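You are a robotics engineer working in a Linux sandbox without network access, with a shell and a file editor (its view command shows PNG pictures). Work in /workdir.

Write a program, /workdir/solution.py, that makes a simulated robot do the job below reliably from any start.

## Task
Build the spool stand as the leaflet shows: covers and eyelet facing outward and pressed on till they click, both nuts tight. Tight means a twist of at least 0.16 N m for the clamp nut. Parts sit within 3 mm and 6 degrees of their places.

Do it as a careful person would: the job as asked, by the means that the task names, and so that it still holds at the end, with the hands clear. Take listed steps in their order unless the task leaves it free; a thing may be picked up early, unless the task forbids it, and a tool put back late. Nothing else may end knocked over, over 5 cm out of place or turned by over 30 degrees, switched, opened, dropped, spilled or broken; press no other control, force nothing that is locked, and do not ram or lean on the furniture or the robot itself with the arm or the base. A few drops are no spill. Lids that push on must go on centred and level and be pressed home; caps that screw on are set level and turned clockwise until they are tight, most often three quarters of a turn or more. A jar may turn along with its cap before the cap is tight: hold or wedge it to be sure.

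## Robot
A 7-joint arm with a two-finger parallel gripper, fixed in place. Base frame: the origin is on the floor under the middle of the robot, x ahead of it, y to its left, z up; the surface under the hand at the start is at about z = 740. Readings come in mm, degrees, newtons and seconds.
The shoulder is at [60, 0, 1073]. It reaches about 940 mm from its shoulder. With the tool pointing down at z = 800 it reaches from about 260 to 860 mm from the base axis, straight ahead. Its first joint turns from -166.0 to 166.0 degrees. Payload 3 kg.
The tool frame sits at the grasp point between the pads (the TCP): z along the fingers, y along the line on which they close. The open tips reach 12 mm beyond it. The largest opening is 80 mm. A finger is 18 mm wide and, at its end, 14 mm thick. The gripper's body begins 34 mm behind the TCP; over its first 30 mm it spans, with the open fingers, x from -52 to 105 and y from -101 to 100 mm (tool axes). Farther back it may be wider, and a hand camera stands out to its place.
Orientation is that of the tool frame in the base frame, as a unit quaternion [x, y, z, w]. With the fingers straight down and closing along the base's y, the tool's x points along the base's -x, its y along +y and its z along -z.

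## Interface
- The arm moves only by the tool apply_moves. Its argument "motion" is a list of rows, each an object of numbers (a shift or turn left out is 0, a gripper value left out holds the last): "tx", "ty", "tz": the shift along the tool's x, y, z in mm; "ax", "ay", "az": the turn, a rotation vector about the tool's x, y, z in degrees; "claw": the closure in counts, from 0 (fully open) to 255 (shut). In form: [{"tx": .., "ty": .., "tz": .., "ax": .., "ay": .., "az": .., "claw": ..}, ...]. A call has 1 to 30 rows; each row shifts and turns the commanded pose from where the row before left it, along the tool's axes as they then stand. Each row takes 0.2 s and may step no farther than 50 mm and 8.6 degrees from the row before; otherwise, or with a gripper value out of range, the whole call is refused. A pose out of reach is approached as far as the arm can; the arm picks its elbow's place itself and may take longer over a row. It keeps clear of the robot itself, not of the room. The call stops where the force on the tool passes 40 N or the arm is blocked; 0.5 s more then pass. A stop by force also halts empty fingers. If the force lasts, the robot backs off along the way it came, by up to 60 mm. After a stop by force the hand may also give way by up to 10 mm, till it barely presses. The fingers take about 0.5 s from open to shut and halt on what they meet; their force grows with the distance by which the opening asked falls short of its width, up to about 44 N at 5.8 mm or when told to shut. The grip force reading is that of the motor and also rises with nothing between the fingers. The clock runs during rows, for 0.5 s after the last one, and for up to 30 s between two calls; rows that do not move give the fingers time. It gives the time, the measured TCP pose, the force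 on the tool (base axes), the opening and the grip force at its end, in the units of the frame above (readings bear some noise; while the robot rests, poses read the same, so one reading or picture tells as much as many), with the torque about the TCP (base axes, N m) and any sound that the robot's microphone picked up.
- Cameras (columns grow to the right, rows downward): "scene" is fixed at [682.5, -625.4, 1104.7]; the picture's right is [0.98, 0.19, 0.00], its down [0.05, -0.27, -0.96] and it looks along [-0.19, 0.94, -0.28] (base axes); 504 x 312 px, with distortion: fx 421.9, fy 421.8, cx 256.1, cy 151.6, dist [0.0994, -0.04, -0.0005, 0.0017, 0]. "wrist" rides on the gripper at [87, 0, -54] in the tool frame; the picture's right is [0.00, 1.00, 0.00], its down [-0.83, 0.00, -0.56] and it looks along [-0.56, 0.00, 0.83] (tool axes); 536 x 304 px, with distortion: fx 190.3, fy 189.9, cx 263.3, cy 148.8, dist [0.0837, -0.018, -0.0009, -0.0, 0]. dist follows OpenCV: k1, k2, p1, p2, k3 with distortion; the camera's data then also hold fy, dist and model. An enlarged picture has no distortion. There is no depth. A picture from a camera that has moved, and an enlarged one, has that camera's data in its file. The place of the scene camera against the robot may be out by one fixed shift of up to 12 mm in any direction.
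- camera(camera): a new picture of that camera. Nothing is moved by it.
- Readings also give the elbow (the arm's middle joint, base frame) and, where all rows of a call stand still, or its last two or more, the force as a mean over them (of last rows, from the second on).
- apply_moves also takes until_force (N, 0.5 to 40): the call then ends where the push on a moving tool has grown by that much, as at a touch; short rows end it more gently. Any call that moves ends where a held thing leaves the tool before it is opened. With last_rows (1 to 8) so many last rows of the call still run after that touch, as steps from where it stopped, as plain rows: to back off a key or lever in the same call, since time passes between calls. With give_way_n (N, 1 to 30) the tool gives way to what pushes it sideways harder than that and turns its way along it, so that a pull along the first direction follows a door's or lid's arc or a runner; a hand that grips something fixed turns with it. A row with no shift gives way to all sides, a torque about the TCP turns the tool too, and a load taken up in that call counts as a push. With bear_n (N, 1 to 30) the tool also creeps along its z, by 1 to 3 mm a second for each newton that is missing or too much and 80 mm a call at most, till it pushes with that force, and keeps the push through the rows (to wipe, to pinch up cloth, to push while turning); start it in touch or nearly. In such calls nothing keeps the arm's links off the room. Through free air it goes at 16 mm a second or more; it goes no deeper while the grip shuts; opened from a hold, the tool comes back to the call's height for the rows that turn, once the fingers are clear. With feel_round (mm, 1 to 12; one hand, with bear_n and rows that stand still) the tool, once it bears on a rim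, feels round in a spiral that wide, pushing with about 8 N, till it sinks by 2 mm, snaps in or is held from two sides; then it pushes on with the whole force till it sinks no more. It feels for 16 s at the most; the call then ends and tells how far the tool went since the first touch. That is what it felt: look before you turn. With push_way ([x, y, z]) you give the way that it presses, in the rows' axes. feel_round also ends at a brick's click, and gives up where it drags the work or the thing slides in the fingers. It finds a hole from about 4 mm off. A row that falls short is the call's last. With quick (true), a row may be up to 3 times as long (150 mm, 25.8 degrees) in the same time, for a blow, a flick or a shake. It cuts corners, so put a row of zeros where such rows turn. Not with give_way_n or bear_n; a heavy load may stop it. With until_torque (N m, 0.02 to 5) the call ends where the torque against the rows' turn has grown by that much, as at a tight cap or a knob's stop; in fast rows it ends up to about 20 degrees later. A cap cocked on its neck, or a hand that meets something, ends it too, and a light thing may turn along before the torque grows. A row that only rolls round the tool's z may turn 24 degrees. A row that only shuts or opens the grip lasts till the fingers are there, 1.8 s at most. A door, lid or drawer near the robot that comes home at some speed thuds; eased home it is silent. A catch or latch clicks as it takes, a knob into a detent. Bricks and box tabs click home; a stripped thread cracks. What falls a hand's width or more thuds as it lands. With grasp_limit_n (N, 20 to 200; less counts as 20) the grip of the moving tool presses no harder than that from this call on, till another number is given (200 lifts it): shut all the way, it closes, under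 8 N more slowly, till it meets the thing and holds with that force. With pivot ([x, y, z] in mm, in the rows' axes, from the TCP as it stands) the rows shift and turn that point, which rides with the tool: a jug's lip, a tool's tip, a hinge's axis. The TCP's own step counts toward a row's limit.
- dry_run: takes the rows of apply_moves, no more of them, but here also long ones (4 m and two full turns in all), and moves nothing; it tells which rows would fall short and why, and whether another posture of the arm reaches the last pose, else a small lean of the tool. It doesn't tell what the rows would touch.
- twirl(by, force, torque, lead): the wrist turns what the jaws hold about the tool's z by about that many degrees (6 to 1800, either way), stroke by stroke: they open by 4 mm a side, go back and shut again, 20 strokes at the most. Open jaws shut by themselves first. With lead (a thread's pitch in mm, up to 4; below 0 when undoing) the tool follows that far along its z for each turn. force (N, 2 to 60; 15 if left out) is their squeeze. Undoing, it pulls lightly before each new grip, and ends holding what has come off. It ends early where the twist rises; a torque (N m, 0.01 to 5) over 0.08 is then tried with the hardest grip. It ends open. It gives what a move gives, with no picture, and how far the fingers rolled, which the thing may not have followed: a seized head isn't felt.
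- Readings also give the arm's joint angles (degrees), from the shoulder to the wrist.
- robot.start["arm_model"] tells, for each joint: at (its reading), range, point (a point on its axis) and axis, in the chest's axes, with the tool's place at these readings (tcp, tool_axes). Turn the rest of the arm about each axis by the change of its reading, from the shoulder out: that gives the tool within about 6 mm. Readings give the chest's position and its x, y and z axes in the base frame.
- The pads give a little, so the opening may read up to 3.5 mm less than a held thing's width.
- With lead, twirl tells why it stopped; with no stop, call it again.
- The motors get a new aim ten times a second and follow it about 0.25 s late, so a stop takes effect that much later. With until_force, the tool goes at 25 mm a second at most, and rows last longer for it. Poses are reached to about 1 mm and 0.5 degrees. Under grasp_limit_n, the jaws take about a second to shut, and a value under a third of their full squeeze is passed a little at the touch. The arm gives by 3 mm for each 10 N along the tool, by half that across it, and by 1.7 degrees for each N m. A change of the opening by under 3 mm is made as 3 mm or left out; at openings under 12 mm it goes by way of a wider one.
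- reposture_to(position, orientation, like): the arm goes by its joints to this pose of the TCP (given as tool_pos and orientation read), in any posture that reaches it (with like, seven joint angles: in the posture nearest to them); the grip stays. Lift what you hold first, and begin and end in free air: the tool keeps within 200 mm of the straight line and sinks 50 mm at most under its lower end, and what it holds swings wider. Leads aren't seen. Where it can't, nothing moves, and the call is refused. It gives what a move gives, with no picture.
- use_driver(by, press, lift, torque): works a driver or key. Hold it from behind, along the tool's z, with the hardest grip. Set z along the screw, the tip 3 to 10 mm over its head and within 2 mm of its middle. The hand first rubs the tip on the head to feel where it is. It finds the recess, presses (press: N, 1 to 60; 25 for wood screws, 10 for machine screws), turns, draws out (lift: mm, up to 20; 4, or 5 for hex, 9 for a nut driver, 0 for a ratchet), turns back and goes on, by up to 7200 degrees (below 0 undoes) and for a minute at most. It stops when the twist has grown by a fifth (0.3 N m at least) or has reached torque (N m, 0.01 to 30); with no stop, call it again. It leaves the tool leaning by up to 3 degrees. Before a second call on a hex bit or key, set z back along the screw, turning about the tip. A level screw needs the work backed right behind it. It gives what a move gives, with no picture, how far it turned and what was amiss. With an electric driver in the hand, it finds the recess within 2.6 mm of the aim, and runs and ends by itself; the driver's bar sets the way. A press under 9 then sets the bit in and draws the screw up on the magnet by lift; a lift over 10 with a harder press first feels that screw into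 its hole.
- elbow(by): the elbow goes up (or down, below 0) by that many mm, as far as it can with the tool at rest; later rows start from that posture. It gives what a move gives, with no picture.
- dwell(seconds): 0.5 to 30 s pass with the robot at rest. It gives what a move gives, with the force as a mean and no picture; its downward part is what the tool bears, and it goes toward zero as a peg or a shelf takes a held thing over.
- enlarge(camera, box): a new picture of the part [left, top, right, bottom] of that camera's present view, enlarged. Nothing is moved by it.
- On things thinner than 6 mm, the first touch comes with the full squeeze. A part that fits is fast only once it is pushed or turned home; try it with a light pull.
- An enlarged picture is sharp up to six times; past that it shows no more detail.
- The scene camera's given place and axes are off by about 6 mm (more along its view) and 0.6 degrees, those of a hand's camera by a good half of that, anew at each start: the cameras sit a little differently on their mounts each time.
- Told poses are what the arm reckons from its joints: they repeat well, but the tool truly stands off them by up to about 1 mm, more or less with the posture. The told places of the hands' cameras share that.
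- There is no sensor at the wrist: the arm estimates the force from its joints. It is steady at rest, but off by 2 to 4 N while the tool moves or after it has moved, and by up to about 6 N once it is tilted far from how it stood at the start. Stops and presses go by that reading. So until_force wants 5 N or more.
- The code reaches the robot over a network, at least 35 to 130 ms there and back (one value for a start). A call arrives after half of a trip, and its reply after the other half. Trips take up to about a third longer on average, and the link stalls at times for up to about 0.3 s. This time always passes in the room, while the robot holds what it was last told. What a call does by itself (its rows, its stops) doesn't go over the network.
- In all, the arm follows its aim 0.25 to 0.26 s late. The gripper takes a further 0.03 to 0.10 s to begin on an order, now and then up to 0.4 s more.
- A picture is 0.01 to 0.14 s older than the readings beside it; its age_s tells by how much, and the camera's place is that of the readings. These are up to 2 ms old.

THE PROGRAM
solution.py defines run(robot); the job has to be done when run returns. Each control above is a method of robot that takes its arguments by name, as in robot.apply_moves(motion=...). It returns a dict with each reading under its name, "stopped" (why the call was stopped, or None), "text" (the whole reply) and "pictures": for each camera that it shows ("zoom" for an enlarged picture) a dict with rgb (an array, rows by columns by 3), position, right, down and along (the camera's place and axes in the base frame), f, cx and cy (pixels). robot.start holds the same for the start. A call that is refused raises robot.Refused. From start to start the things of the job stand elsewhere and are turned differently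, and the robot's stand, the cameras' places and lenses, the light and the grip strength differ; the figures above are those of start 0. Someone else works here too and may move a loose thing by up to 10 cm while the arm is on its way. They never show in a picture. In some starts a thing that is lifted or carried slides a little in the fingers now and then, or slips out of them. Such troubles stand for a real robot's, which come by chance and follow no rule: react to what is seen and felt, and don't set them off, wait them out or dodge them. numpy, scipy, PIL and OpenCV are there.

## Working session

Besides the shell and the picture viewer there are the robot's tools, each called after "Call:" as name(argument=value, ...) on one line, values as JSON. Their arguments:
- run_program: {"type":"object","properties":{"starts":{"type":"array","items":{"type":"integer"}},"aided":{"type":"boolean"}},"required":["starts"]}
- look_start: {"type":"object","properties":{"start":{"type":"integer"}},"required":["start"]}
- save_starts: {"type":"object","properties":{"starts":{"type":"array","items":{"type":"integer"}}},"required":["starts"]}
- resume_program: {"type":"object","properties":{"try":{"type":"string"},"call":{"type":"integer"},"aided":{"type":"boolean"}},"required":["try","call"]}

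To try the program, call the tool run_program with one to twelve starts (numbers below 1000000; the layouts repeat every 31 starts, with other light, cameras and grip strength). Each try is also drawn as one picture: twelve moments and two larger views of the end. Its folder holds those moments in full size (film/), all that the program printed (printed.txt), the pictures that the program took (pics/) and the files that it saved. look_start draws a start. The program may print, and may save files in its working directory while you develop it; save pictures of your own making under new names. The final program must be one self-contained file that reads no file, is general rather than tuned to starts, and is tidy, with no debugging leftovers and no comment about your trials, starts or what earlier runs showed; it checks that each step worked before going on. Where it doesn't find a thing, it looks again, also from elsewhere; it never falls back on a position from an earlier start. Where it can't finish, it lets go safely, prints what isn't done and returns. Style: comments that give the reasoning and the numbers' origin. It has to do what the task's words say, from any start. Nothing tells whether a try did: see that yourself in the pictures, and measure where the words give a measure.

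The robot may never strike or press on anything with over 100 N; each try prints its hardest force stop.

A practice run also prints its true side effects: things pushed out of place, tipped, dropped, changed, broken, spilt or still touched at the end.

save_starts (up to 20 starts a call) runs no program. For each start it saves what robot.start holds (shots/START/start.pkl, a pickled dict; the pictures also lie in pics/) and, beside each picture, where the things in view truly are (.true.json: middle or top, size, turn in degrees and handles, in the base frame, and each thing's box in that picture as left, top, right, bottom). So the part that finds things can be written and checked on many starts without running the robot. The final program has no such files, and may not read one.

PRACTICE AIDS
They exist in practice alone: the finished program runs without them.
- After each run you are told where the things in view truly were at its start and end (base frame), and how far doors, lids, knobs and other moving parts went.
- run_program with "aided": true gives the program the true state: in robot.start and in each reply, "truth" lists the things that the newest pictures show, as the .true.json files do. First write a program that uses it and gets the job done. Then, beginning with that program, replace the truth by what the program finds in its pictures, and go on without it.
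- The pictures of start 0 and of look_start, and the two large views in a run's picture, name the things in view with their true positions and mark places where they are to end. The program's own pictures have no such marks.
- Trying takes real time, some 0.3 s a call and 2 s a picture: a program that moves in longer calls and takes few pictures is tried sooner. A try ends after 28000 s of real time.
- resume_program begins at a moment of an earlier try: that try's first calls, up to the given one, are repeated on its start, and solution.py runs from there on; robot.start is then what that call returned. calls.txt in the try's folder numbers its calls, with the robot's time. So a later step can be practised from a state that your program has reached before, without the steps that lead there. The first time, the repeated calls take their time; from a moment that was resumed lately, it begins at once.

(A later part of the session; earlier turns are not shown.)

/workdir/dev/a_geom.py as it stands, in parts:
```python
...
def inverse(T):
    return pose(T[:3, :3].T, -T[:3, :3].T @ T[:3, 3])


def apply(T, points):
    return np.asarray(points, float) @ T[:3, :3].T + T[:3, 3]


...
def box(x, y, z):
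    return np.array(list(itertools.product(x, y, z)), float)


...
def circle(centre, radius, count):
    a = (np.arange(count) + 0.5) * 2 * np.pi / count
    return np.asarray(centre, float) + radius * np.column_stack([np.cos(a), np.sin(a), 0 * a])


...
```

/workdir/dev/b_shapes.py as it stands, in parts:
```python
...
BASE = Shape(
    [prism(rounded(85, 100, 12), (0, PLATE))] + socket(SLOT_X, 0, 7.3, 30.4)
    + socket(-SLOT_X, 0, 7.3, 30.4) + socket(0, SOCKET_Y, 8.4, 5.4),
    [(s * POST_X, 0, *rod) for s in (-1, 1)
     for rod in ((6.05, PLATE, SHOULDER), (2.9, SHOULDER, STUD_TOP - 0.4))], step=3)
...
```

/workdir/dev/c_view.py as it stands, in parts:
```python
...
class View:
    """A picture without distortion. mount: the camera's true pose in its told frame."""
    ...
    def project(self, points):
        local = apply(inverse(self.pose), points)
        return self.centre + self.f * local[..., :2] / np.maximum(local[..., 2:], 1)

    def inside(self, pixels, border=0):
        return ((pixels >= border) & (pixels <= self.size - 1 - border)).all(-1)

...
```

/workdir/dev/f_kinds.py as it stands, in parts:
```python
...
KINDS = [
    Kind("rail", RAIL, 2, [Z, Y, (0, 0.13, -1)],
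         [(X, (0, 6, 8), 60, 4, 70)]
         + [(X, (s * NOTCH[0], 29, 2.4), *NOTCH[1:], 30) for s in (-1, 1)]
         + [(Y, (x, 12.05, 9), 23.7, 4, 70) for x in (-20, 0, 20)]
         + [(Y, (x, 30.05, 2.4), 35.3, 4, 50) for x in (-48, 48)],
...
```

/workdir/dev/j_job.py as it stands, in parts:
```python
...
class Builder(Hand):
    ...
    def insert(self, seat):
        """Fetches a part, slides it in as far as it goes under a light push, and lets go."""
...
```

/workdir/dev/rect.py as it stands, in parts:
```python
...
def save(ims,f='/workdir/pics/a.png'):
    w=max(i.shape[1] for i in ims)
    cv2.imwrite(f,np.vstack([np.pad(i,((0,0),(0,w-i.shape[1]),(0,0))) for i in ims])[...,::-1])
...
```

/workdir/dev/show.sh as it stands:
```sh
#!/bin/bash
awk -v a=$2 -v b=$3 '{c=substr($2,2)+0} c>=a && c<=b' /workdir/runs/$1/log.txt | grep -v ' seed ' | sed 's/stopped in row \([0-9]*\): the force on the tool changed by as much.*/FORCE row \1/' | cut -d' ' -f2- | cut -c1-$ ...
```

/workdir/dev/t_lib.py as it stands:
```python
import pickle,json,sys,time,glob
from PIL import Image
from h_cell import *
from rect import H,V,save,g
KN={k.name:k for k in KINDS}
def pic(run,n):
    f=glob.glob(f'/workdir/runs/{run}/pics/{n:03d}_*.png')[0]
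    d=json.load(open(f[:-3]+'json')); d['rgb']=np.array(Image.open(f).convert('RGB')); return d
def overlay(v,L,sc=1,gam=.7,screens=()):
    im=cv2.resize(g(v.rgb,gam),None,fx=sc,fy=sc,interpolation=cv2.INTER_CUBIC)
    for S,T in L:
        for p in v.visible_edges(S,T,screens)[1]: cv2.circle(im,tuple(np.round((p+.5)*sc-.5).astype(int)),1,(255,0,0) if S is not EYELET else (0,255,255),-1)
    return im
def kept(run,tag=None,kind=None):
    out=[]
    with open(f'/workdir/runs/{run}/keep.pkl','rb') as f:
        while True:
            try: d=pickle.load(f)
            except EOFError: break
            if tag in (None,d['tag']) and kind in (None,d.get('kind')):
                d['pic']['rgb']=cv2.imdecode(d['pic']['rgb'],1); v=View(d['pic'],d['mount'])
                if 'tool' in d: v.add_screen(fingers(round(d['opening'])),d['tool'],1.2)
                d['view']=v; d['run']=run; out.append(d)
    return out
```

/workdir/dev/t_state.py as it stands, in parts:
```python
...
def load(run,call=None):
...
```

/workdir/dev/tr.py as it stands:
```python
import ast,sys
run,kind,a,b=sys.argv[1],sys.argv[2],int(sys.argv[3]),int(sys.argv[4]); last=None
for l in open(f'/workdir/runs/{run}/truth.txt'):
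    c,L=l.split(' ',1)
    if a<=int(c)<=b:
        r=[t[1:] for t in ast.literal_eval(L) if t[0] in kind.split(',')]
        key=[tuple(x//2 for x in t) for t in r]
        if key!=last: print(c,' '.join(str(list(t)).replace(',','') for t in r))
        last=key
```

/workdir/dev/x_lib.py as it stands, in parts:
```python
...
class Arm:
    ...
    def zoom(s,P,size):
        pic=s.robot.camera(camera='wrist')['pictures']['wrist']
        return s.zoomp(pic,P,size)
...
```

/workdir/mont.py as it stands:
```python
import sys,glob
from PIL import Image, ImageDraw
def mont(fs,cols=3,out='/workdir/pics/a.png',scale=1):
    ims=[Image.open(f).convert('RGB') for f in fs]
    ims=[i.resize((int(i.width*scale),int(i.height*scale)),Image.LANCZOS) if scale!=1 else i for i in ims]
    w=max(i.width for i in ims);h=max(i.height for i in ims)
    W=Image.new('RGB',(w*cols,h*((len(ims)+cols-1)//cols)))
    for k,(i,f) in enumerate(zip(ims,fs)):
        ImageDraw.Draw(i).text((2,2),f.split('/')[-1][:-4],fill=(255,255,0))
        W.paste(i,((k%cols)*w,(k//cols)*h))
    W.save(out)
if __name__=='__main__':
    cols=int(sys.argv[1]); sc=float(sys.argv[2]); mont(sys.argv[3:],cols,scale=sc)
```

```bash
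cd /workdir/runs; d=$(ls -d 0*_start6 | tail -1); echo $d; cut -d' ' -f2- $d/log.txt | tail -n +8 | cut -c1-640
```

```text
031_start6
#836 wiggle 12.8 6.6
#841 left 5.31 5.2
#845 arc 300
#848 base 0.64 [0.43 -0.6 -0.24] [0.01 -0.01 0.29] 740.53
#851 start [44.1 37.7 -11.5 108.3 12.6 35.2 -95.3] [588.6 341.7 799.4] [{'centre': [587.0 342.0 795.0] 'yaw': -133.0}]
#853 ! stopped in row 3: the torque grew by the amount asked; the commanded pose is now the measured one [-1.5 -1.0 -0.2]
#853 free 0.06 False 13 [0.06 -0.11 0.02]
#863 ! stopped in row 7: the torque grew by the amount asked; the commanded pose is now the measured one [0.3 -0.6 -1.4]
#863 free 0.1 False 50 [0.01 0.05 -0.06]
#870 ! stopped in row 3: the torque grew by the amount asked; the commanded pose is now the measured one [-0.1 -1.7 -1.0]
#870 free 0.14 False 7 [0.12 -0.03 -0.06]
#877 ! stopped in row 8: the torque grew by the amount asked; the commanded pose is now the measured one [-1.4 -0.9 -0.8]
#877 free 0.18 False 63 [0.21 0.02 0.03]
#885 ! None {'fingers rolled': 720.0 'strokes': 5} [-0.2 -1.1 -2.1]
#886 twirl t: 1267.5 | tool_pos: [588.2 342.4 799.0] | orientation: [0.502 0.865 0.003 0.003] | ft_force: [-0.2 -1.1 -2.1] | mean force: [-0.22 -1.14 -2.31] | wrist_torque: [0.09 0.03 -0.03] | opening: 35.9 | grasp_force: 0.1 | joint angles: [50.7 38.7 -18.1 108.3 19.3 35.6 80.9] | elbow: [244.1 184.0 1270.2] | chest position: [0.0 0.1 1073.0] | chest axes: [[1.0 0.0 0.0] [0.0 1.0 0.0] [0.0 0.0 1.0]] | fingers rolled: 720 [{'centre': [588.0 342.0 792.0] 'yaw': 74.0}]
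#893 ! None {'fingers rolled': 720.0 'strokes': 5} [-0.5 -1.1 0.4]
#894 twirl {'stopped': None 't': 1317.0 'tool_pos': [588.2 342.1 799.7] 'ft_force': [-0.5 -1.1 0.4] 'mean force': [-0.38 -0.93 0.07] 'wrist_torque': [0.12 -0.01 -0.09] 'opening': 35.7 'grasp_force': 0.1 'joint angles': [45.0 37.8 -12.4 108.0 13.1 35.8 85.0] 'fingers rolled': 720.0 'strokes': 5} [{'centre': [588.0 343.0 790.0] 'yaw': 74.0}]
#900 ! the twist at the wrist rose to the torque asked for {'fingers rolled': 532.0 'strokes': 5} [-0.8 -0.6 0.2]
#901 twirl {'stopped': 'the twist at the wrist rose to the torque asked for' 't': 1362.0 'tool_pos': [587.6 342.7 799.6] 'ft_force': [-0.8 -0.6 0.2] 'mean force': [-0.76 -0.64 0.17] 'wrist_torque': [0.0 -0.12 -0.09] 'opening': 35.9 'grasp_force': 0.2 'joint angles': [38.8 37.1 -6.0 108.4 7.2 35.0 63.7] 'fingers rolled': 532.0 'strokes': 5} [{'centre': [588.0 343.0 789.0] 'yaw': -140.0}]
#908 ! the twist at the wrist rose to the torque asked for {'fingers rolled': 2.0 'strokes': 2} [-0.7 -0.9 -2.1]
#909 twirl {'stopped': 'the twist at the wrist rose to the torque asked for' 't': 1381.7 'tool_pos': [588.3 341.5 799.8] 'ft_force': [-0.7 -0.9 -2.1] 'mean force': [-0.61 -1.01 -2.12] 'wrist_torque': [0.1 0.01 0.01] 'opening': 36.9 'grasp_force': 0.1 'joint angles': [11.3 39.6 22.1 107.9 -23.3 36.9 -64.4] 'fingers rolled': 2.0 'strokes': 2} [{'centre': [588.0 343.0 789.0] 'yaw': -141.0}]
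#916 ! the twist at the wrist rose to the torque asked for {'fingers rolled': 226.0 'strokes': 7} [-1.0 0.0 -1.1]
#917 twirl {'stopped': 'the twist at the wrist rose to the torque asked for' 't': 1430.3 'tool_pos': [587.5 342.0 800.3] 'ft_force': [-1.0 0.0 -1.1] 'mean force': [-0.88 0.05 -1.16] 'wrist_torque': [0.0 -0.09 0.04] 'opening': 36.3 'grasp_force': 0.1 'joint angles': [42.8 37.2 -10.0 108.9 10.8 34.4 -18.2] 'fingers rolled': 226.0 'strokes': 7} [{'centre': [587.0 342.0 789.0] 'yaw': -144.0}]
#921 ! the twist at the wrist rose to the torque asked for {'fingers rolled': 2.0 'strokes': 2} [-0.9 -0.8 -2.4]
#922 twirl {'stopped': 'the twist at the wrist rose to the torque asked for' 't': 1446.2 'tool_pos': [587.9 341.4 799.8] 'ft_force': [-0.9 -0.8 -2.4] 'mean force': [-0.92 -0.8 -2.48] 'wrist_torque': [0.12 -0.03 0.09] 'opening': 36.9 'grasp_force': 0.0 'joint angles': [30.1 36.9 2.8 108.7 -3.0 34.6 -74.4] 'fingers rolled': 2.0 'strokes': 2} [{'centre': [587.0 342.0 789.0] 'yaw': -144.0}]
#926 ! stopped in row 2: the torque grew by the amount asked; the commanded pose is now the measured one [-2.7 -3.6 -0.4]
#927 tight 0.14 False 2 [0.19 -0.01 -0.21] [{'centre': [588.0 342.0 789.0] 'yaw': -140.0}]
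#933 ! stopped in row 2: the torque grew by the amount asked; the commanded pose is now the measured one [-0.1 -0.7 -1.5]
#934 tight 0.18 False 3 [-0.05 0.2 -0.03] [{'centre': [588.0 342.0 789.0] 'yaw': -138.0}]
#939 ! stopped in row 2: the torque grew by the amount asked; the commanded pose is now the measured one [-1.8 -3.1 0.4]
#940 tight 0.22 False 2 [0.08 0.05 -0.1] [{'centre': [588.0 343.0 789.0] 'yaw': -137.0}]
#945 ! stopped in row 3: the torque grew by the amount asked; the commanded pose is now the measured one [0.9 -1.5 -1.2]
#946 tight 0.26 False 6 [0.1 0.32 0] [{'centre': [588.0 343.0 789.0] 'yaw': -141.0}]
#952 ! stopped in row 3: the torque grew by the amount asked; the commanded pose is now the measured one [-1.7 -1.7 -1.0]
#953 tight 0.3 False 10 [0.19 -0.02 -0.12] [{'centre': [588.0 343.0 789.0] 'yaw': -145.0}]
#958 ! stopped in row 15: the torque grew by the amount asked; the commanded pose is now the measured one [-0.4 -0.4 0.7]
#959 tight 0.35 False 68 [0.08 -0.02 0.08] [{'centre': [588.0 343.0 789.0] 'yaw': -150.0}]
#968 ! stopped in row 4: the torque grew by the amount asked; the commanded pose is now the measured one [1.0 -0.9 -0.8]
#969 tight 0.4 False 12 [0.1 0.07 -0.08] [{'centre': [588.0 343.0 789.0] 'yaw': -150.0}]
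```

```bash
cd /workdir/runs; S=/workdir/dev/show.sh; T="python3 /workdir/dev/tr.py"; echo == 3; $S 030_start3 730 812 120; $T 030_start3 bar 1 830; echo == 1; $S 030_start1 150 330 130 | grep -v -E 'STEP|base 0'; $T 030_start1 rail 150 330
```

```text
== 3
#731 locate bar 5 0.62 [-4.3 4.8 1.7] [592.3 70.9 759.6] [-0.01 -0.1 0.99]
#731 plan bar 0.4 w 15.8 tcp [0 0 13.4] z [0 0 -1] cam 0.01 to None
#733 locate bar 5 0.49 [-5.4 5.7 0.5] [586.8 76.6 760.1] [0 -0.09 1]
#733 plan bar 0.4 w 15.8 tcp [0 0 13.4] z [0 0 -1] cam 0.0 to None
#735 locate bar 5 0.43 [-5.3 4.8 -0.4] [581.6 81.4 759.6] [0 -0.09 1]
#735 plan bar 0.5 w 15.8 tcp [0 0 13.4] z [0 0 -1] cam 0.0 to None
#737 locate bar 5 0.4 [-1.8 1.9 -0.5] [579.8 83.3 759.2] [0 -0.08 1]
#738 locate bar 22 0.77 [22.6 -22 -0.9] [604.2 59.4 758.8] [0.02 0.04 1]
#738 plan bar 1.8 w 15.8 tcp [0 0 13.4] z [0 0 -1] cam -0.02 to None
#740 locate bar 5 0.76 [-3.3 3 -0.4] [600.9 62.3 758.3] [0 0 1]
#746 grip -1.0 30.3 [-0.28 0.09 -0.16] [0.5 -0.3 0.2] [-1.1 0 -1.1] [13.1 31.7 -5.7 126.1 6.5 22.6 47.6]
#750 inspect 0.67 0.66 1.9 [([-0.1 -0.3 0] [0 0.3 -0.3]) ([1.6 -0.3 0.7] [-0.1 0.8 -0.3])]
#751 base 0.86 [0.21 -0.21 -0.1] [-0.11 -0.15 -0.02] 740.08
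#760 before [-0.57 0.13 -22.95] [0.39 -0.11 0.3] [6.2 34.4 28.5 117.9 -27.1 34.1 -77.8]
#766 wiggle 21.1 3.0
#768 wiggle 20.1 4.0
#769 wiggle 19.6 4.9
#770 wiggle 19.7 3.0
#772 wiggle 19.4 5.1
#774 left 15.75 5.4
#775 SETBACK the bar didn't go in
#777 STEP 8 bar 1182
#777 plan bar 0.2 w 15.8 tcp [0.1 0.3 13.6] z [0.01 0 -1] cam -0.01 to None
#779 inspect 0.66 0.67 3.4 [([-0.1 0.3 0] [0 -0.9 0]) ([-3.8 0.3 -0.5] [0 -2.4 0])]
#780 base 0.88 [-0.11 -0.04 -0.05] [-0.01 0.01 0] 740.03
#789 before [0.26 -0.56 -22.98] [0.01 0.03 0.21] [6.9 34.4 27.9 117.4 -28 34.9 -76.9]
#796 wiggle 20.5 3.7
#797 wiggle 20.2 3.9
#799 wiggle 19.9 5.8
#800 wiggle 19.7 6.0
#801 wiggle 19.9 3.8
#802 left 16.78 4.2
#803 SETBACK the bar didn't go in
#805 STEP 8 bar 1238
2 [616 47 758 -45 0]
750 [524 356 846 131 0]
779 [524 356 846 131 3]
== 1
#159 left 0.55 6.1
#167 confirm rail 0.14 [-0.4 1.7 0.6] [-1.2 -0.3 -0.5]
#167 SETBACK the rail has left its seat
#223 gone cover
#272 plan rail 12.6 w 60 tcp [0 6 20.5] z [0 0 -1] cam -0.05 to ([696 170 748] [0 0 1])
#274 locate rail 5 0.6 [-0.6 -0.8 1.8] [427.5 590 756.3] [-0.12 0.04 0.99]
#277 SETBACK FORCE row 2
#279 plan rail 12.6 w 60 tcp [0 6 20.5] z [0 0 -1] cam 0.04 to ([696 170 748] [0 0 1])
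#282 locate rail 5 0.76 [0.4 0.3 -0.6] [427.9 590.4 755.7] [-0.12 0.04 0.99]
#285 SETBACK FORCE row 3
#287 plan rail 12.8 w 60 tcp [0 11 19.5] z [0 -0.45 -0.89] cam 0.41 to ([696 170 748] [0 0 1])
#290 locate rail 5 0.55 [-0.7 -0.7 -0.2] [427.2 589.6 755.5] [-0.1 0.08 0.99]
#296 grip -1.0 37.0 [0.18 0.09 -1.06] [0.4 -0.1 -0.3] [-0.9 2.2 2.4] [64.6 53.7 -4.1 82.6 -24.5 51.8 -74.4]
#300 inspect 0.39 0.41 0.3 [([0 0.2 -0.2] [0.1 -0.2 -0.2]) ([0.5 0.4 -0.7] [0.2 1.3 -0.2])]
#306 put [-0.14 0.23 0.87] [0 -0.1 0.1] [38 45 -21 107.4 -29 22.8 -83.1]
#309 plan rail 9.1 w 60 tcp [0 15.5 19] z [0 -0.81 -0.59] cam 0.81 to ([341 554 748] [0 1 0])
#312 locate rail 5 0.63 [-0.3 -0.6 0.8] [679.5 186.6 757.3] [0 0 1]
#317 SETBACK FORCE row 2
#319 plan rail 9.4 w 60 tcp [0 15.5 19.5] z [0 -0.84 -0.54] cam 0.84 to ([341 554 748] [0 1 0])
#322 locate rail 5 0.61 [-0.2 -0.9 -0.5] [679.3 185.7 756.8] [0 0 1]
#328 grip -1.3 37.4 [-0.04 0.28 0.53] [0.3 0 0.2] [-1.9 2.7 0.5] [64.5 58.8 -44.8 107.3 -53 24.7 -46.6]
166 [428 590 756 61 7] [557 287 837 -166 85]
170 [428 590 756 61 7] [546 350 926 33 85]
179 [428 590 756 61 7] [530 327 926 32 85]
187 [428 590 756 61 7] [309 498 927 60 85]
196 [428 590 756 61 7] [728 118 928 8 85]
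204 [428 590 756 61 7] [625 397 926 33 85]
211 [428 590 756 61 7] [464 396 926 41 85]
219 [428 590 756 61 7] [553 261 926 25 85]
228 [428 590 756 61 7] [654 408 927 32 85]
236 [428 590 756 61 7] [512 560 925 48 85]
244 [428 590 756 61 7] [324 468 928 57 85]
254 [428 590 756 61 7] [563 109 926 9 85]
264 [428 590 756 61 7] [728 218 927 15 85]
274 [428 590 756 61 7] [432 557 809 151 92]
282 [428 590 756 62 7] [461 610 805 -30 76]
290 [428 590 756 62 7] [419 566 818 153 62]
300 [680 184 786 45 3] [669 166 809 131 28]
312 [681 186 757 45 0] [646 177 812 130 53]
322 [680 185 757 46 0] [648 182 765 162 17]
```

```bash
cd /workdir/runs; S=/workdir/dev/show.sh; T="python3 /workdir/dev/tr.py"; echo == 1; $S 030_start1 1490 1602 130 | grep -v -E 'STEP|base 0'; $T 030_start1 eyelet 1490 1610; echo == 12; $S 030_start12 495 560 130 | grep -v -E 'STEP|gap fit'; $T 030_start12 bearing 495 560 | cut -c1-120
```

```text
== 1
#1494 grip -1.8 37.0 [-0.26 -0.36 -0.44] [0 0 -0.1] [-0.8 1.3 2.6] [7.4 43.7 -15.6 105.4 19.7 33.5 -123.8]
#1498 inspect 0.87 0.97 0.2 [([-0.2 0.1 -0.3] [0 -0.4 0]) ([0.1 0.1 -0.5] [0 1.9 0])]
#1499 host 0.8 [0.07 0.09 0] [1.3 -0.5 -0.5]
#1507 before [10.25 0.16 -0.15] [0.19 0.14 -0.07] [32.7 33.2 -9.6 116.4 5.4 29.9 -123.3]
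#1518 gap fit 0.92
#1518 left -0.92 2.4 lean 6.6 gap 1.2
#1525 gap fit 0.91
#1525 eased [4.1 3.8] [-0.3 2.4 0.6]
#1531 host 0.88 [-0.75 -0.02 -0.2] [-0.1 -0.4 -0.4]
#1534 squeeze 26 26.2 0.0 [-1.5 2.3 2.4] 2
#1535 squeeze 22.5 23.1 0.0 [-1.7 2.5 2.4] 2
#1536 squeeze 19 19.1 0.0 [-2 2.4 2] 2
#1537 squeeze 0 9.9 37.7 [-3.8 5 3.2] 2
#1540 SETBACK the eyelet has fallen off
#1549 plan eyelet 0.4 w 15.9 tcp [0 6.3 16.8] z [0 -1 0] cam 0.0 to None
#1552 locate eyelet 5 0.84 [-0.6 -0.5 -0.1] [647.1 196.3 755.9] [0 1 0]
#1558 grip -1.8 37.4 [0.01 0.17 0.1] [0.5 0.1 -0.2] [-1 2 0.2] [28.6 41.3 -10.6 109 12.9 30.5 -115.8]
#1562 inspect 0.77 0.97 0.1 [([-0.2 -0.2 -0.3] [0 -0.4 0]) ([-0.8 -0.2 0.1] [0 -1.3 0])]
#1563 host 0.8 [0.33 0.04 0.29] [1 -0.5 -0.4]
#1572 before [10.69 0.57 -0.49] [0.16 -0.01 0.14] [31.4 33.1 -8.6 116.5 3.8 29.6 -122.3]
#1583 gap fit 0.92
#1583 left -0.54 1.3 lean 6.7 gap 2.0
#1590 gap fit 0.94
#1590 eased [3.9 4.3] [-1.1 1.5 0]
#1596 host 0.95 [-0.57 -0.03 -0.24] [-0.2 -0.4 -0.3]
#1599 squeeze 26 26.2 0.1 [-0.3 0.4 2.1] 2
#1600 squeeze 22.5 23.1 0.0 [-0.2 0.4 2.1] 2
#1601 squeeze 19 20.2 4.9 [0.6 -0.2 2.3] 2
#1602 ! None {'heard': 'snap'} [-0.7 0.1 5.0]
#1602 squeeze 0 18.9 37.2 [-0.7 0.1 5] 3
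1498 [609 232 836 -126 90]
1518 [599 241 794 -133 87]
1525 [602 238 795 -133 87]
1531 [647 196 755 -145 90]
1562 [611 232 835 -126 90]
1563 [611 232 835 -127 90]
1583 [600 239 794 -134 87]
1590 [604 237 794 -135 87]
1596 [604 236 793 -125 90]
1608 [603 238 793 -126 90]
== 12
#498 grip -1.1 34.4 [0.29 0.17 -0.15] [0 0.2 -0.1] [-0.7 -0.4 0.8] [-23.1 48.4 20 97.1 -23.5 39.1 -62.5]
#502 inspect 0.99 0.92 0.1 [([0 0.5 0] [0 0.1 0]) ([-0.1 0.5 0.1] [0 -0.6 0])]
#503 base 0.73 [-0.06 0.18 0.07] [-0.02 0.01 0.15] 740.25
#503 host 0.69 [-0.21 0.02 -0.21] [2.4 -0.1 0]
#512 before [16.22 -0.17 0.33] [0.06 -0.1 0.1] [30.8 39.8 7.1 105.3 -3.7 35.8 79.8]
#520 left 10.0 3.6 lean 4.6 gap 10.7
#525 left 8.65 1.1 lean -1.9 gap 6.7
#529 left 7.36 1.6 lean 2.5 gap 7.1
#533 left 6.35 1.4 lean 8.2 gap 9.3
#540 eased [9.3 13] [-0.7 2.8 5.2]
#540 SETBACK the bearing didn't go in
#542 plan bearing 0.0 w 21.8 tcp [0.5 6.7 7.3] z [0 -1 0] cam 0.04 to None
#544 inspect 0.62 0.95 1.7 [([0.2 0 0.2] [0 0.2 0]) ([-0.1 -0.4 2.3] [0 -1.1 0])]
#544 SETBACK the bearing has slid in the fingers
#544 plan bearing 3.1 w 21.8 tcp [0.1 9.1 7.3] z [0 -1 0.02] cam -0.0 to ([678 178 759] [0 1 0])
#546 inspect 0.93 0.93 0.1 [([0.2 0.3 0.2] [0 0.3 0]) ([-0.3 0.3 0.6] [0 -0.5 0])]
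#555 put [0.08 0.19 -0.19] [0.1 -0.2 0] [-11.7 48.3 29 101.7 -36.3 39.1 -88.5]
#558 plan bearing 0.0 w 21.8 tcp [0 6.5 7] z [0 -1 0] cam -0.0 to None
502 [570 278 781 48 92] [522 320 781 53 92] [625 342 781 53 92] [566 395 823 50 90]
520 [570 278 781 48 92] [525 318 783 41 85] [625 342 781 53 92] [571 389 783 50 88]
525 [570 278 781 48 92] [526 317 785 37 82] [625 342 781 53 92] [572 388 783 50 88]
529 [570 278 781 48 92] [527 317 786 34 80] [625 342 781 53 92] [574 388 784 50 88]
533 [570 278 781 48 92] [528 317 787 32 79] [625 342 781 53 92] [575 387 784 51 88]
540 [570 278 781 48 92] [526 318 786 39 84] [625 342 781 53 92] [572 389 783 51 88]
544 [570 278 781 48 92] [522 319 782 49 90] [625 342 781 53 92] [564 394 822 49 90]
546 [570 278 781 48 92] [522 319 782 49 90] [625 342 781 53 92] [680 174 786 -144 89]
```

```bash
cd /workdir/runs; grep -hE 'eased|STEP' 030_start{1,3,6,11,12}/log.txt | awk '/STEP/{k=$5} /eased/{print k,$4,$5}' | tr -d '[]' | sort | awk '{a[$1]=a[$1]" ("$2","$3")"} END{for(k in a)print k,a[k]}'; ls 030_start2/pics/*.png | head -12 | tr '\n' ' '; grep -E 'seed bar' 030_start*/log.txt | cut -c1-120; cd ../dev; cat > t3.py <<'E'
from t_state import *
from t_lib import pic,overlay
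from PIL import Image
fs=[]
for run in ('030_start2','030_start4'):
    c=load(run,min(int(f.split('_')[-1][:-4]) for f in glob.glob(f'/workdir/runs/{run}/state_*.bin')))
    ns=sorted(int(f.split('/')[-1][:3]) for f in glob.glob(f'/workdir/runs/{run}/pics/*zoom.png'))[3:8]
    for n in ns[::2]:
        v=View(pic(run,n),c.mount); Image.fromarray(overlay(v,[(BASE,c.base)])).save(f'/tmp/{run}_{n}.png'); fs.append(f'/tmp/{run}_{n}.png')
sys.path.insert(0,'/workdir'); from mont import mont
mont(fs,3,scale=0.9)
E
python3 t3.py
```

```text
eyelet  (0,1.2) (2,0.8) (3.5,2.7) (3.9,4.3) (4.1,3.8)
bearing  (0.6,2.4) (0.8,1.8) (0.9,1.9) (1.2,1.6) (1.2,1.8) (1.3,2) (1.3,2.1) (1.4,1.5) (1.4,3.5) (1.6,3.1) (1.8,1.2) (1.8,1.5) (1.8,2.8) (2,0.7) (2,2.1) (2,3.1) (2.1,1.3) (2.2,1.6) (2.3,1.9) (2.8,2.9) (9.3,13)
cover  (1.6,1.4) (1.8,1) (1.8,1.5) (2.1,2.1) (2.5,1.8) (2.6,1.6) (2.7,1.3) (2.8,1.7) (2.9,2.5) (3.1,1.4)
030_start2/pics/000_scene.png 030_start2/pics/000_wrist.png 030_start2/pics/002_zoom.png 030_start2/pics/005_zoom.png 030_start2/pics/007_zoom.png 030_start2/pics/010_zoom.png 030_start2/pics/012_zoom.png 030_start2/pics/015_zoom.png 030_start2/pics/017_zoom.png 030_start2/pics/020_zoom.png 030_start2/pics/023_zoom.png 030_start2/pics/024_zoom.png 030_start1/log.txt:58 #44 seed bar [630 7] 0.87 ([630.2 7.6 757.1] [0 0 1])
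030_start10/log.txt:54 #41 seed bar [639 -8] 0.96 ([639.4 -7.3 757.2] [0 0 1])
030_start11/log.txt:57 #44 seed bar [629 125] 0.92 ([629 125.8 756.6] [0 0 1])
030_start12/log.txt:55 #42 seed bar [680 20] 0.72 ([669.4 29.6 756.7] [0 0 1])
030_start2/log.txt:53 #44 seed bar [636 224] 1.0 ([636.1 224.6 757.1] [0 0 1])
030_start3/log.txt:50 #43 seed bar [618 43] 0.93 ([596.6 66.1 758] [0 -0.06 1])
030_start3/log.txt:1148 #841 seed bar [682 236] 1.05 ([682.6 236.6 752.7] [0 0 1])
030_start4/log.txt:53 #44 seed bar [710 107] 0.97 ([709.9 106.9 754.9] [0 0 1])
030_start5/log.txt:49 #41 seed bar [675 133] 0.78 ([674.8 133.5 756.1] [0 0 1])
030_start6/log.txt:54 #44 seed bar [741 121] 1.05 ([740.2 121.1 758.1] [0 0 1])
030_start7/log.txt:53 #42 seed bar [633 52] 0.86 ([632.9 53.2 757.3] [0 0 1])
030_start8/log.txt:52 #43 seed bar [584 29] 0.79 ([584.2 30.3 757.5] [0 0 1])
030_start9/log.txt:55 #45 seed bar [719 39] 0.76 ([718.6 39.4 756.8] [0 0 1])
```

View /workdir/pics/a.png

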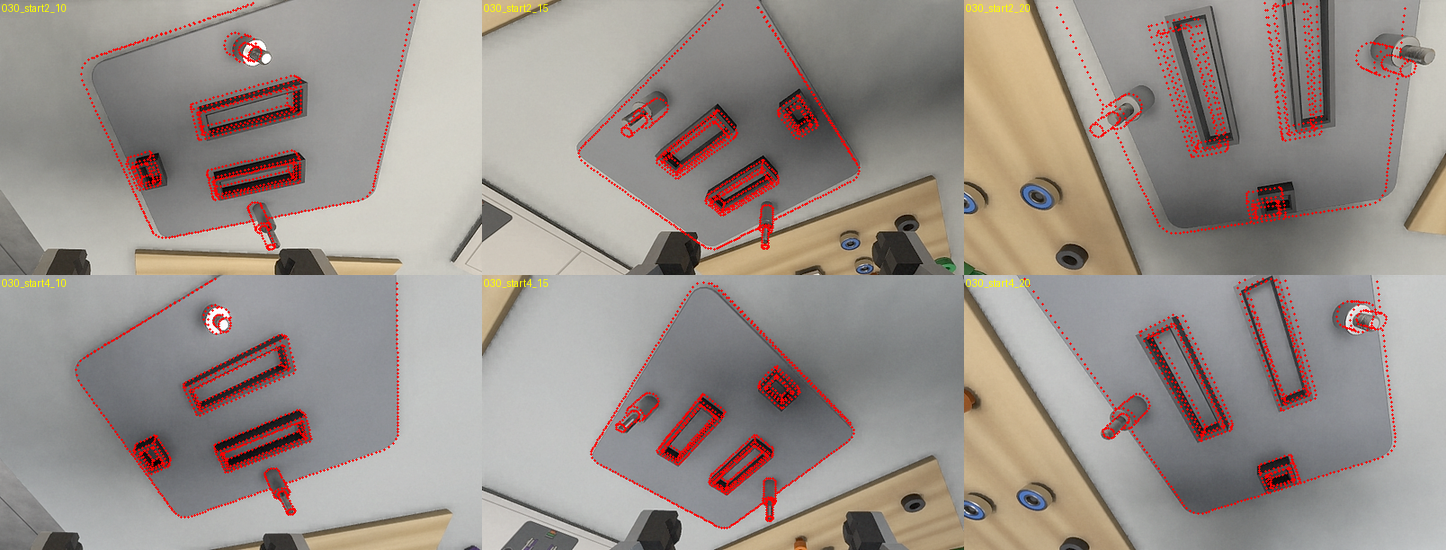

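```bash
cd /workdir/runs; python3 /workdir/mont.py 3 0.55 030_start7/ov0231_locate.jpg 030_start11/ov0488_locate.jpg 030_start7/ov0297_locate.jpg 030_start3/ov0731_locate.jpg 030_start3/ov0750_inspect.jpg 030_start11/ov0939_confirm.jpg 030_start12/ov0861_locate.jpg 030_start11/ov2019_locate.jpg 030_start1/ov0274_locate.jpg; python3 /workdir/dev/tr.py 030_start12 nut 1 900 | head
```

```text
2 [287 467 754 50 0] [806 47 754 -41 0]
249 [287 467 754 50 0] [806 46 754 -40 0]
673 [287 467 754 50 0] [839 99 754 -39 0]
883 [287 467 754 50 0] [624 288 848 -125 1]
```

View /workdir/pics/a.png

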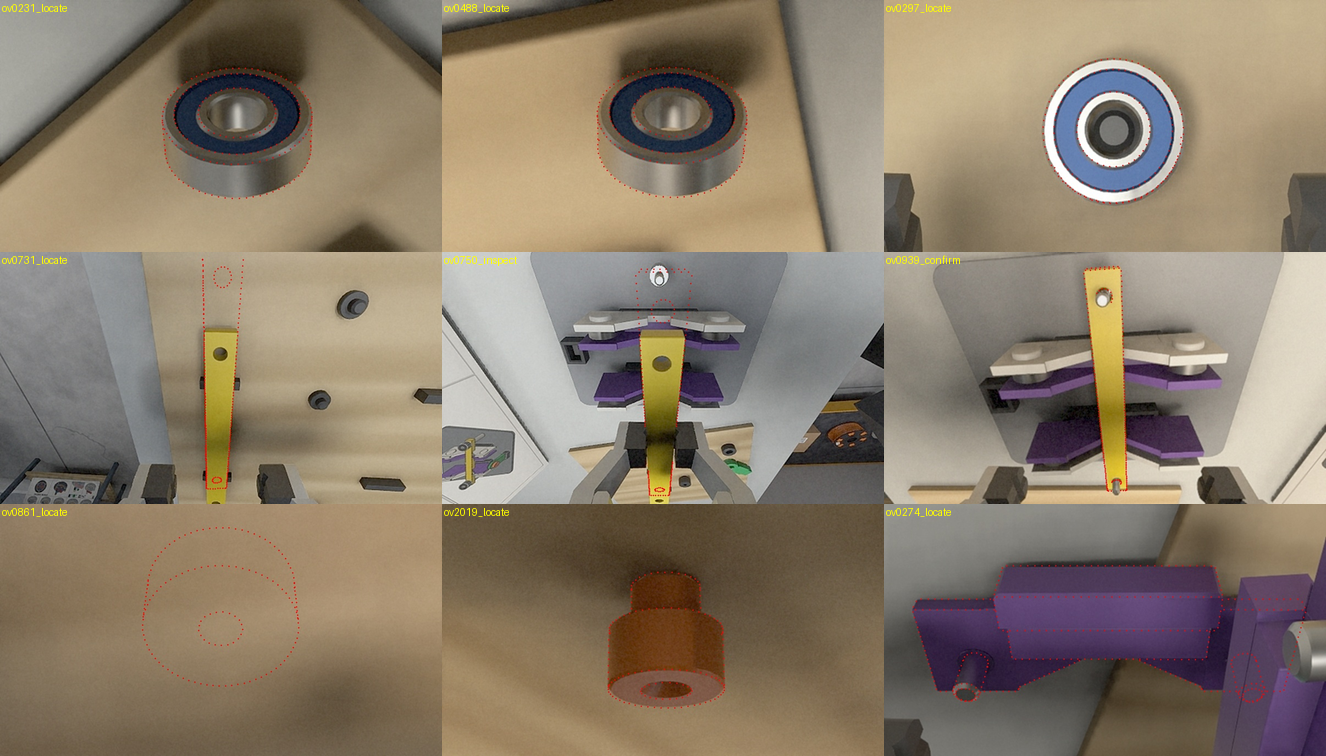

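```bash
cd /workdir/runs; for w in confirm locate; do grep -h " $w " 030_start{1,3,6,7,8,9,10,11,12}/log.txt | awk -v w=$w '{q=(w=="locate")?$6:$5; print $4,q}' | sort -k1,1 -k2,2n | awk -v w=$w '{a[$1]=a[$1]" "int($2*100)} END{for(k in a)print w,k,substr(a[k],1,90)}'; done; for w in base host; do echo $w $(grep -h " $w [01]" 030_start{1,3,6,7,8,9,10,11,12}/log.txt | awk '{print int($4*100)}' | sort -n | head -15); done; grep -h -E 'plan|inspect' 030_start{3,6,7,8,9,10,11,12}/log.txt | awk '/plan/{k=$4} /inspect/{q=($4>$5)?$4:$5; print k,int(q*100)}' | sort -k1,1 -k2,2n | awk '{a[$1]=a[$1]" "$2} END{for(k in a)print "inspect",k,substr(a[k],1,70)}'; cd ../dev; cat > t4.py <<'E'
from t_state import *
from t_lib import kept
for run in ('030_start7','030_start11','030_start1','030_start3','030_start6','030_start12','030_start8'):
  for kind in ('bearing','eyelet','guide'):
    o=[]
    for d in kept(run,'locate',kind):
        v=d['view']; T=d['found']; K={k.name:k for k in KINDS}[kind]
        if kind=='bearing':
            z=7 if apply(inverse(T),v.eye)[2]>0 else 0; P=apply(T,circle((0,0,z),7.5,24))
        elif kind=='guide': P=apply(T,box((-5,0,5),(5,15,25),(5,)))
        else: P=apply(T,circle((0,0,10),3,12))
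        rgb=(cv2.GaussianBlur(v.rgb,(0,0),0.8)/d['grey']).astype(np.float32); hsv=cv2.cvtColor(rgb,cv2.COLOR_RGB2HSV)
        p=v.project(P).round().astype(int); p=p[v.inside(p)]
        if len(p): h=np.median(hsv[p[:,1],p[:,0]],0); o.append(f'{h[0]:.0f}/{h[1]*100:.0f}/{h[2]*100:.0f}')
    print(run[4:],kind,' '.join(o[:9]))
E
python3 t4.py
```

```text
confirm guide  87 93 94 96
confirm nut  89 90 90 91 92 96 96 97 98 98
confirm eyelet  89 90 91 94
confirm rail  14 48 73 76 76 76 77 78 78 78 78 78 78 79 79 79
confirm bearing  39 71 72 72 82 82 85 88 88 88 88 90 90 91 91 92 93 93 93 93 93 93 94 94 94 94 95 95 95 95
confirm cover  83 86 88 89 90 90 91 91 91 91
confirm bar  79 79 82 82 88 95 97 98
locate guide  86 92 94 95 96 96 97 97 98
locate nut  3 11 90 91 92 95 96 96 96 97 98 98 98
locate eyelet  38 67 72 84 87 90 91 92 94 94
locate rail  55 60 61 63 66 69 72 74 75 75 75 76 76 76 76 77 78 78 78 79 79 80 80 80 81 82 82 83 84 84
locate bearing  0 1 3 17 26 36 53 57 60 83 84 85 86 87 88 91 91 92 92 93 94 94 94 95 95 95 96 96 96 96 96
locate cover  75 75 76 78 79 81 83 83 84 85 86 87 87 87 87 88 88 88 88 89 90 90 90 91 91 91 94 94 94 95
locate bar  40 43 49 62 76 77 78 91 92 96 96 97 98
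base 47 47 55 55 56 56 61 62 62 62 63 64 65 65 65
host 60 63 64 64 65 66 66 67 67 67 67 68 68 68 69
inspect guide  90 90 94 96 98 99
inspect nut  94 99 99 100 100 100 100 100
inspect eyelet  95 97 97 98 99 99
inspect rail  64 69 70 70 74 75 75 75 75 76 77 77 80 80 80 81 81 81 82 83 83 83 84 
inspect bearing  89 93 94 94 95 95 96 96 96 96 97 97 98 98 98 98 98 99 99 99 99 99 99 
inspect cover  51 56 67 74 76 78 83 85 86 86 87 87 87 88 88 89 89 90 91 92 92 93 93 
inspect bar  67 67 87 87 90 94
start7 bearing 223/63/31 222/76/13 222/77/17 222/65/95
start7 eyelet 
start7 guide 
start11 bearing 222/64/102 221/74/18 221/77/19 221/69/99 220/67/43 220/67/46 223/62/110 221/71/71 220/66/31
start11 eyelet 20/89/38 22/90/40 20/90/46
start11 guide 131/36/103 117/62/22
start1 bearing 221/72/79 220/74/26 221/70/109 220/72/31 221/71/105 220/77/28 221/75/46 221/70/48 220/76/29
start1 eyelet 20/86/37 21/89/50 21/93/48
start1 guide 133/38/93 134/38/99 117/58/41
start3 bearing 222/67/45 222/82/27 222/65/109 220/77/23 220/71/106 222/83/26 220/75/61 223/85/24 222/83/28
start3 eyelet 19/80/47 20/90/48
start3 guide 138/42/35 131/65/30
start6 bearing 221/71/102 220/71/41 221/71/89 220/69/48 220/73/82 221/69/52 221/70/103 221/75/32
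start6 eyelet 21/88/45 22/89/62
start6 guide 133/42/99 122/56/32
start12 bearing 223/65/100 220/66/35 223/64/77 221/62/35 221/63/32 221/74/57 222/79/31 221/70/95 221/80/31
start12 eyelet 
start12 guide 
start8 bearing 223/64/87 221/60/46 221/72/91 222/75/31 222/70/106 222/72/34 221/73/55 221/74/31 223/66/101
start8 eyelet 
start8 guide 
```

```bash
cd /workdir/dev; ls -la; wc -l *.py; nproc; free -g
```

```text
total 328
drwxr-xr-x 3 agent agent  4096 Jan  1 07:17 .
drwxr-xr-x 7 agent agent  4096 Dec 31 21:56 ..
-rw-r--r-- 1 agent agent  6459 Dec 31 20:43 a_geom.py
-rw-r--r-- 1 agent agent  4882 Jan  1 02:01 b_shapes.py
drwxr-xr-x 2 agent agent  4096 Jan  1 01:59 bak1
-rw-r--r-- 1 agent agent   584 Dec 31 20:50 build.py
-rw-r--r-- 1 agent agent  9302 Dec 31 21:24 c_view.py
-rw-r--r-- 1 agent agent 30757 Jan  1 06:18 cfg.py
-rw-r--r-- 1 agent agent  7811 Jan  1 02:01 d_arm.py
-rw-r--r-- 1 agent agent  2550 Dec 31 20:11 e1.py
-rw-r--r-- 1 agent agent  1913 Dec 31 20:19 e2.py
-rw-r--r-- 1 agent agent  1152 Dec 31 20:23 e3.py
-rw-r--r-- 1 agent agent   464 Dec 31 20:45 e4.py
-rw-r--r-- 1 agent agent   392 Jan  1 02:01 e5.py
-rw-r--r-- 1 agent agent 12209 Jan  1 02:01 e_find.py
-rw-r--r-- 1 agent agent   135 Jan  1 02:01 ed.py
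-rw-r--r-- 1 agent agent  7352 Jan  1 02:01 f_kinds.py
-rw-r--r-- 1 agent agent  1625 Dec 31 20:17 fit0.pkl
-rw-r--r-- 1 agent agent  8202 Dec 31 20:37 fit1.pkl
-rw-r--r-- 1 agent agent  8473 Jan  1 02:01 g_plan.py
-rw-r--r-- 1 agent agent 18215 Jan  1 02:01 h_cell.py
-rw-r--r-- 1 agent agent  9984 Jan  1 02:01 i_hand.py
-rw-r--r-- 1 agent agent 15756 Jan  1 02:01 j_job.py
-rw-r--r-- 1 agent agent   439 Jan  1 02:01 mk.py
-rw-r--r-- 1 agent agent  6853 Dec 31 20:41 old_arm.py
-rw-r--r-- 1 agent agent  1259 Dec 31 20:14 rect.py
-rwxr-xr-x 1 agent agent   241 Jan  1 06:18 show.sh
-rw-r--r-- 1 agent agent   922 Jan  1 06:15 t1.py
-rw-r--r-- 1 agent agent   269 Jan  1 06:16 t2.py
-rw-r--r-- 1 agent agent   565 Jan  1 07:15 t3.py
-rw-r--r-- 1 agent agent   872 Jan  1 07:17 t4.py
-rw-r--r-- 1 agent agent  1047 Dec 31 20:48 t_bench.py
-rw-r--r-- 1 agent agent  1764 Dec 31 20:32 t_col.py
-rw-r--r-- 1 agent agent  2571 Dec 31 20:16 t_dims.py
-rw-r--r-- 1 agent agent  2023 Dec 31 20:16 t_dims2.py
-rw-r--r-- 1 agent agent  1027 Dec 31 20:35 t_find.py
-rw-r--r-- 1 agent agent  1381 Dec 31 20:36 t_find2.py
-rw-r--r-- 1 agent agent  1937 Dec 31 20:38 t_find3.py
-rw-r--r-- 1 agent agent   366 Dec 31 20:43 t_grasps.py
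-rw-r--r-- 1 agent agent   884 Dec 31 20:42 t_ik.py
-rw-r--r-- 1 agent agent  1135 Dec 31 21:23 t_lib.py
-rw-r--r-- 1 agent agent   285 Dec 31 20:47 t_m.py
-rw-r--r-- 1 agent agent  1259 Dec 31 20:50 t_plan.py
-rw-r--r-- 1 agent agent  1437 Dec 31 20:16 t_shapes0.py
-rw-r--r-- 1 agent agent  1284 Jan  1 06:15 t_state.py
-rw-r--r-- 1 agent agent   410 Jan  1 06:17 tr.py
-rw-r--r-- 1 agent agent  1358 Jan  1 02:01 x0.py
-rw-r--r-- 1 agent agent   985 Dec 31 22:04 x1.py
-rw-r--r-- 1 agent agent   825 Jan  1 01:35 x2.py
-rw-r--r-- 1 agent agent  1026 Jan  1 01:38 x3.py
-rw-r--r-- 1 agent agent  2124 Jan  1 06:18 x4.py
-rw-r--r-- 1 agent agent  1974 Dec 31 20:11 x_lib.py
-rw-r--r-- 1 agent agent  3627 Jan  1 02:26 z_dev.py
   177 a_geom.py
    96 b_shapes.py
    11 build.py
   179 c_view.py
     2 cfg.py
   169 d_arm.py
    50 e1.py
    38 e2.py
    19 e3.py
     6 e4.py
    11 e5.py
   236 e_find.py
     3 ed.py
   140 f_kinds.py
   165 g_plan.py
   347 h_cell.py
   211 i_hand.py
   287 j_job.py
     8 mk.py
   152 old_arm.py
    23 rect.py
    15 t1.py
     7 t2.py
    11 t3.py
    15 t4.py
    15 t_bench.py
    30 t_col.py
    50 t_dims.py
    31 t_dims2.py
    24 t_find.py
    20 t_find2.py
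    23 t_find3.py
     7 t_grasps.py
    13 t_ik.py
    24 t_lib.py
     5 t_m.py
    17 t_plan.py
    19 t_shapes0.py
    24 t_state.py
     9 tr.py
    21 x0.py
    16 x1.py
    17 x2.py
    19 x3.py
    35 x4.py
    41 x_lib.py
    61 z_dev.py
  2899 total
2
               total        used        free      shared  buff/cache   available
Mem:               3           0           3           0           0           3
Swap:              0           0           0
```

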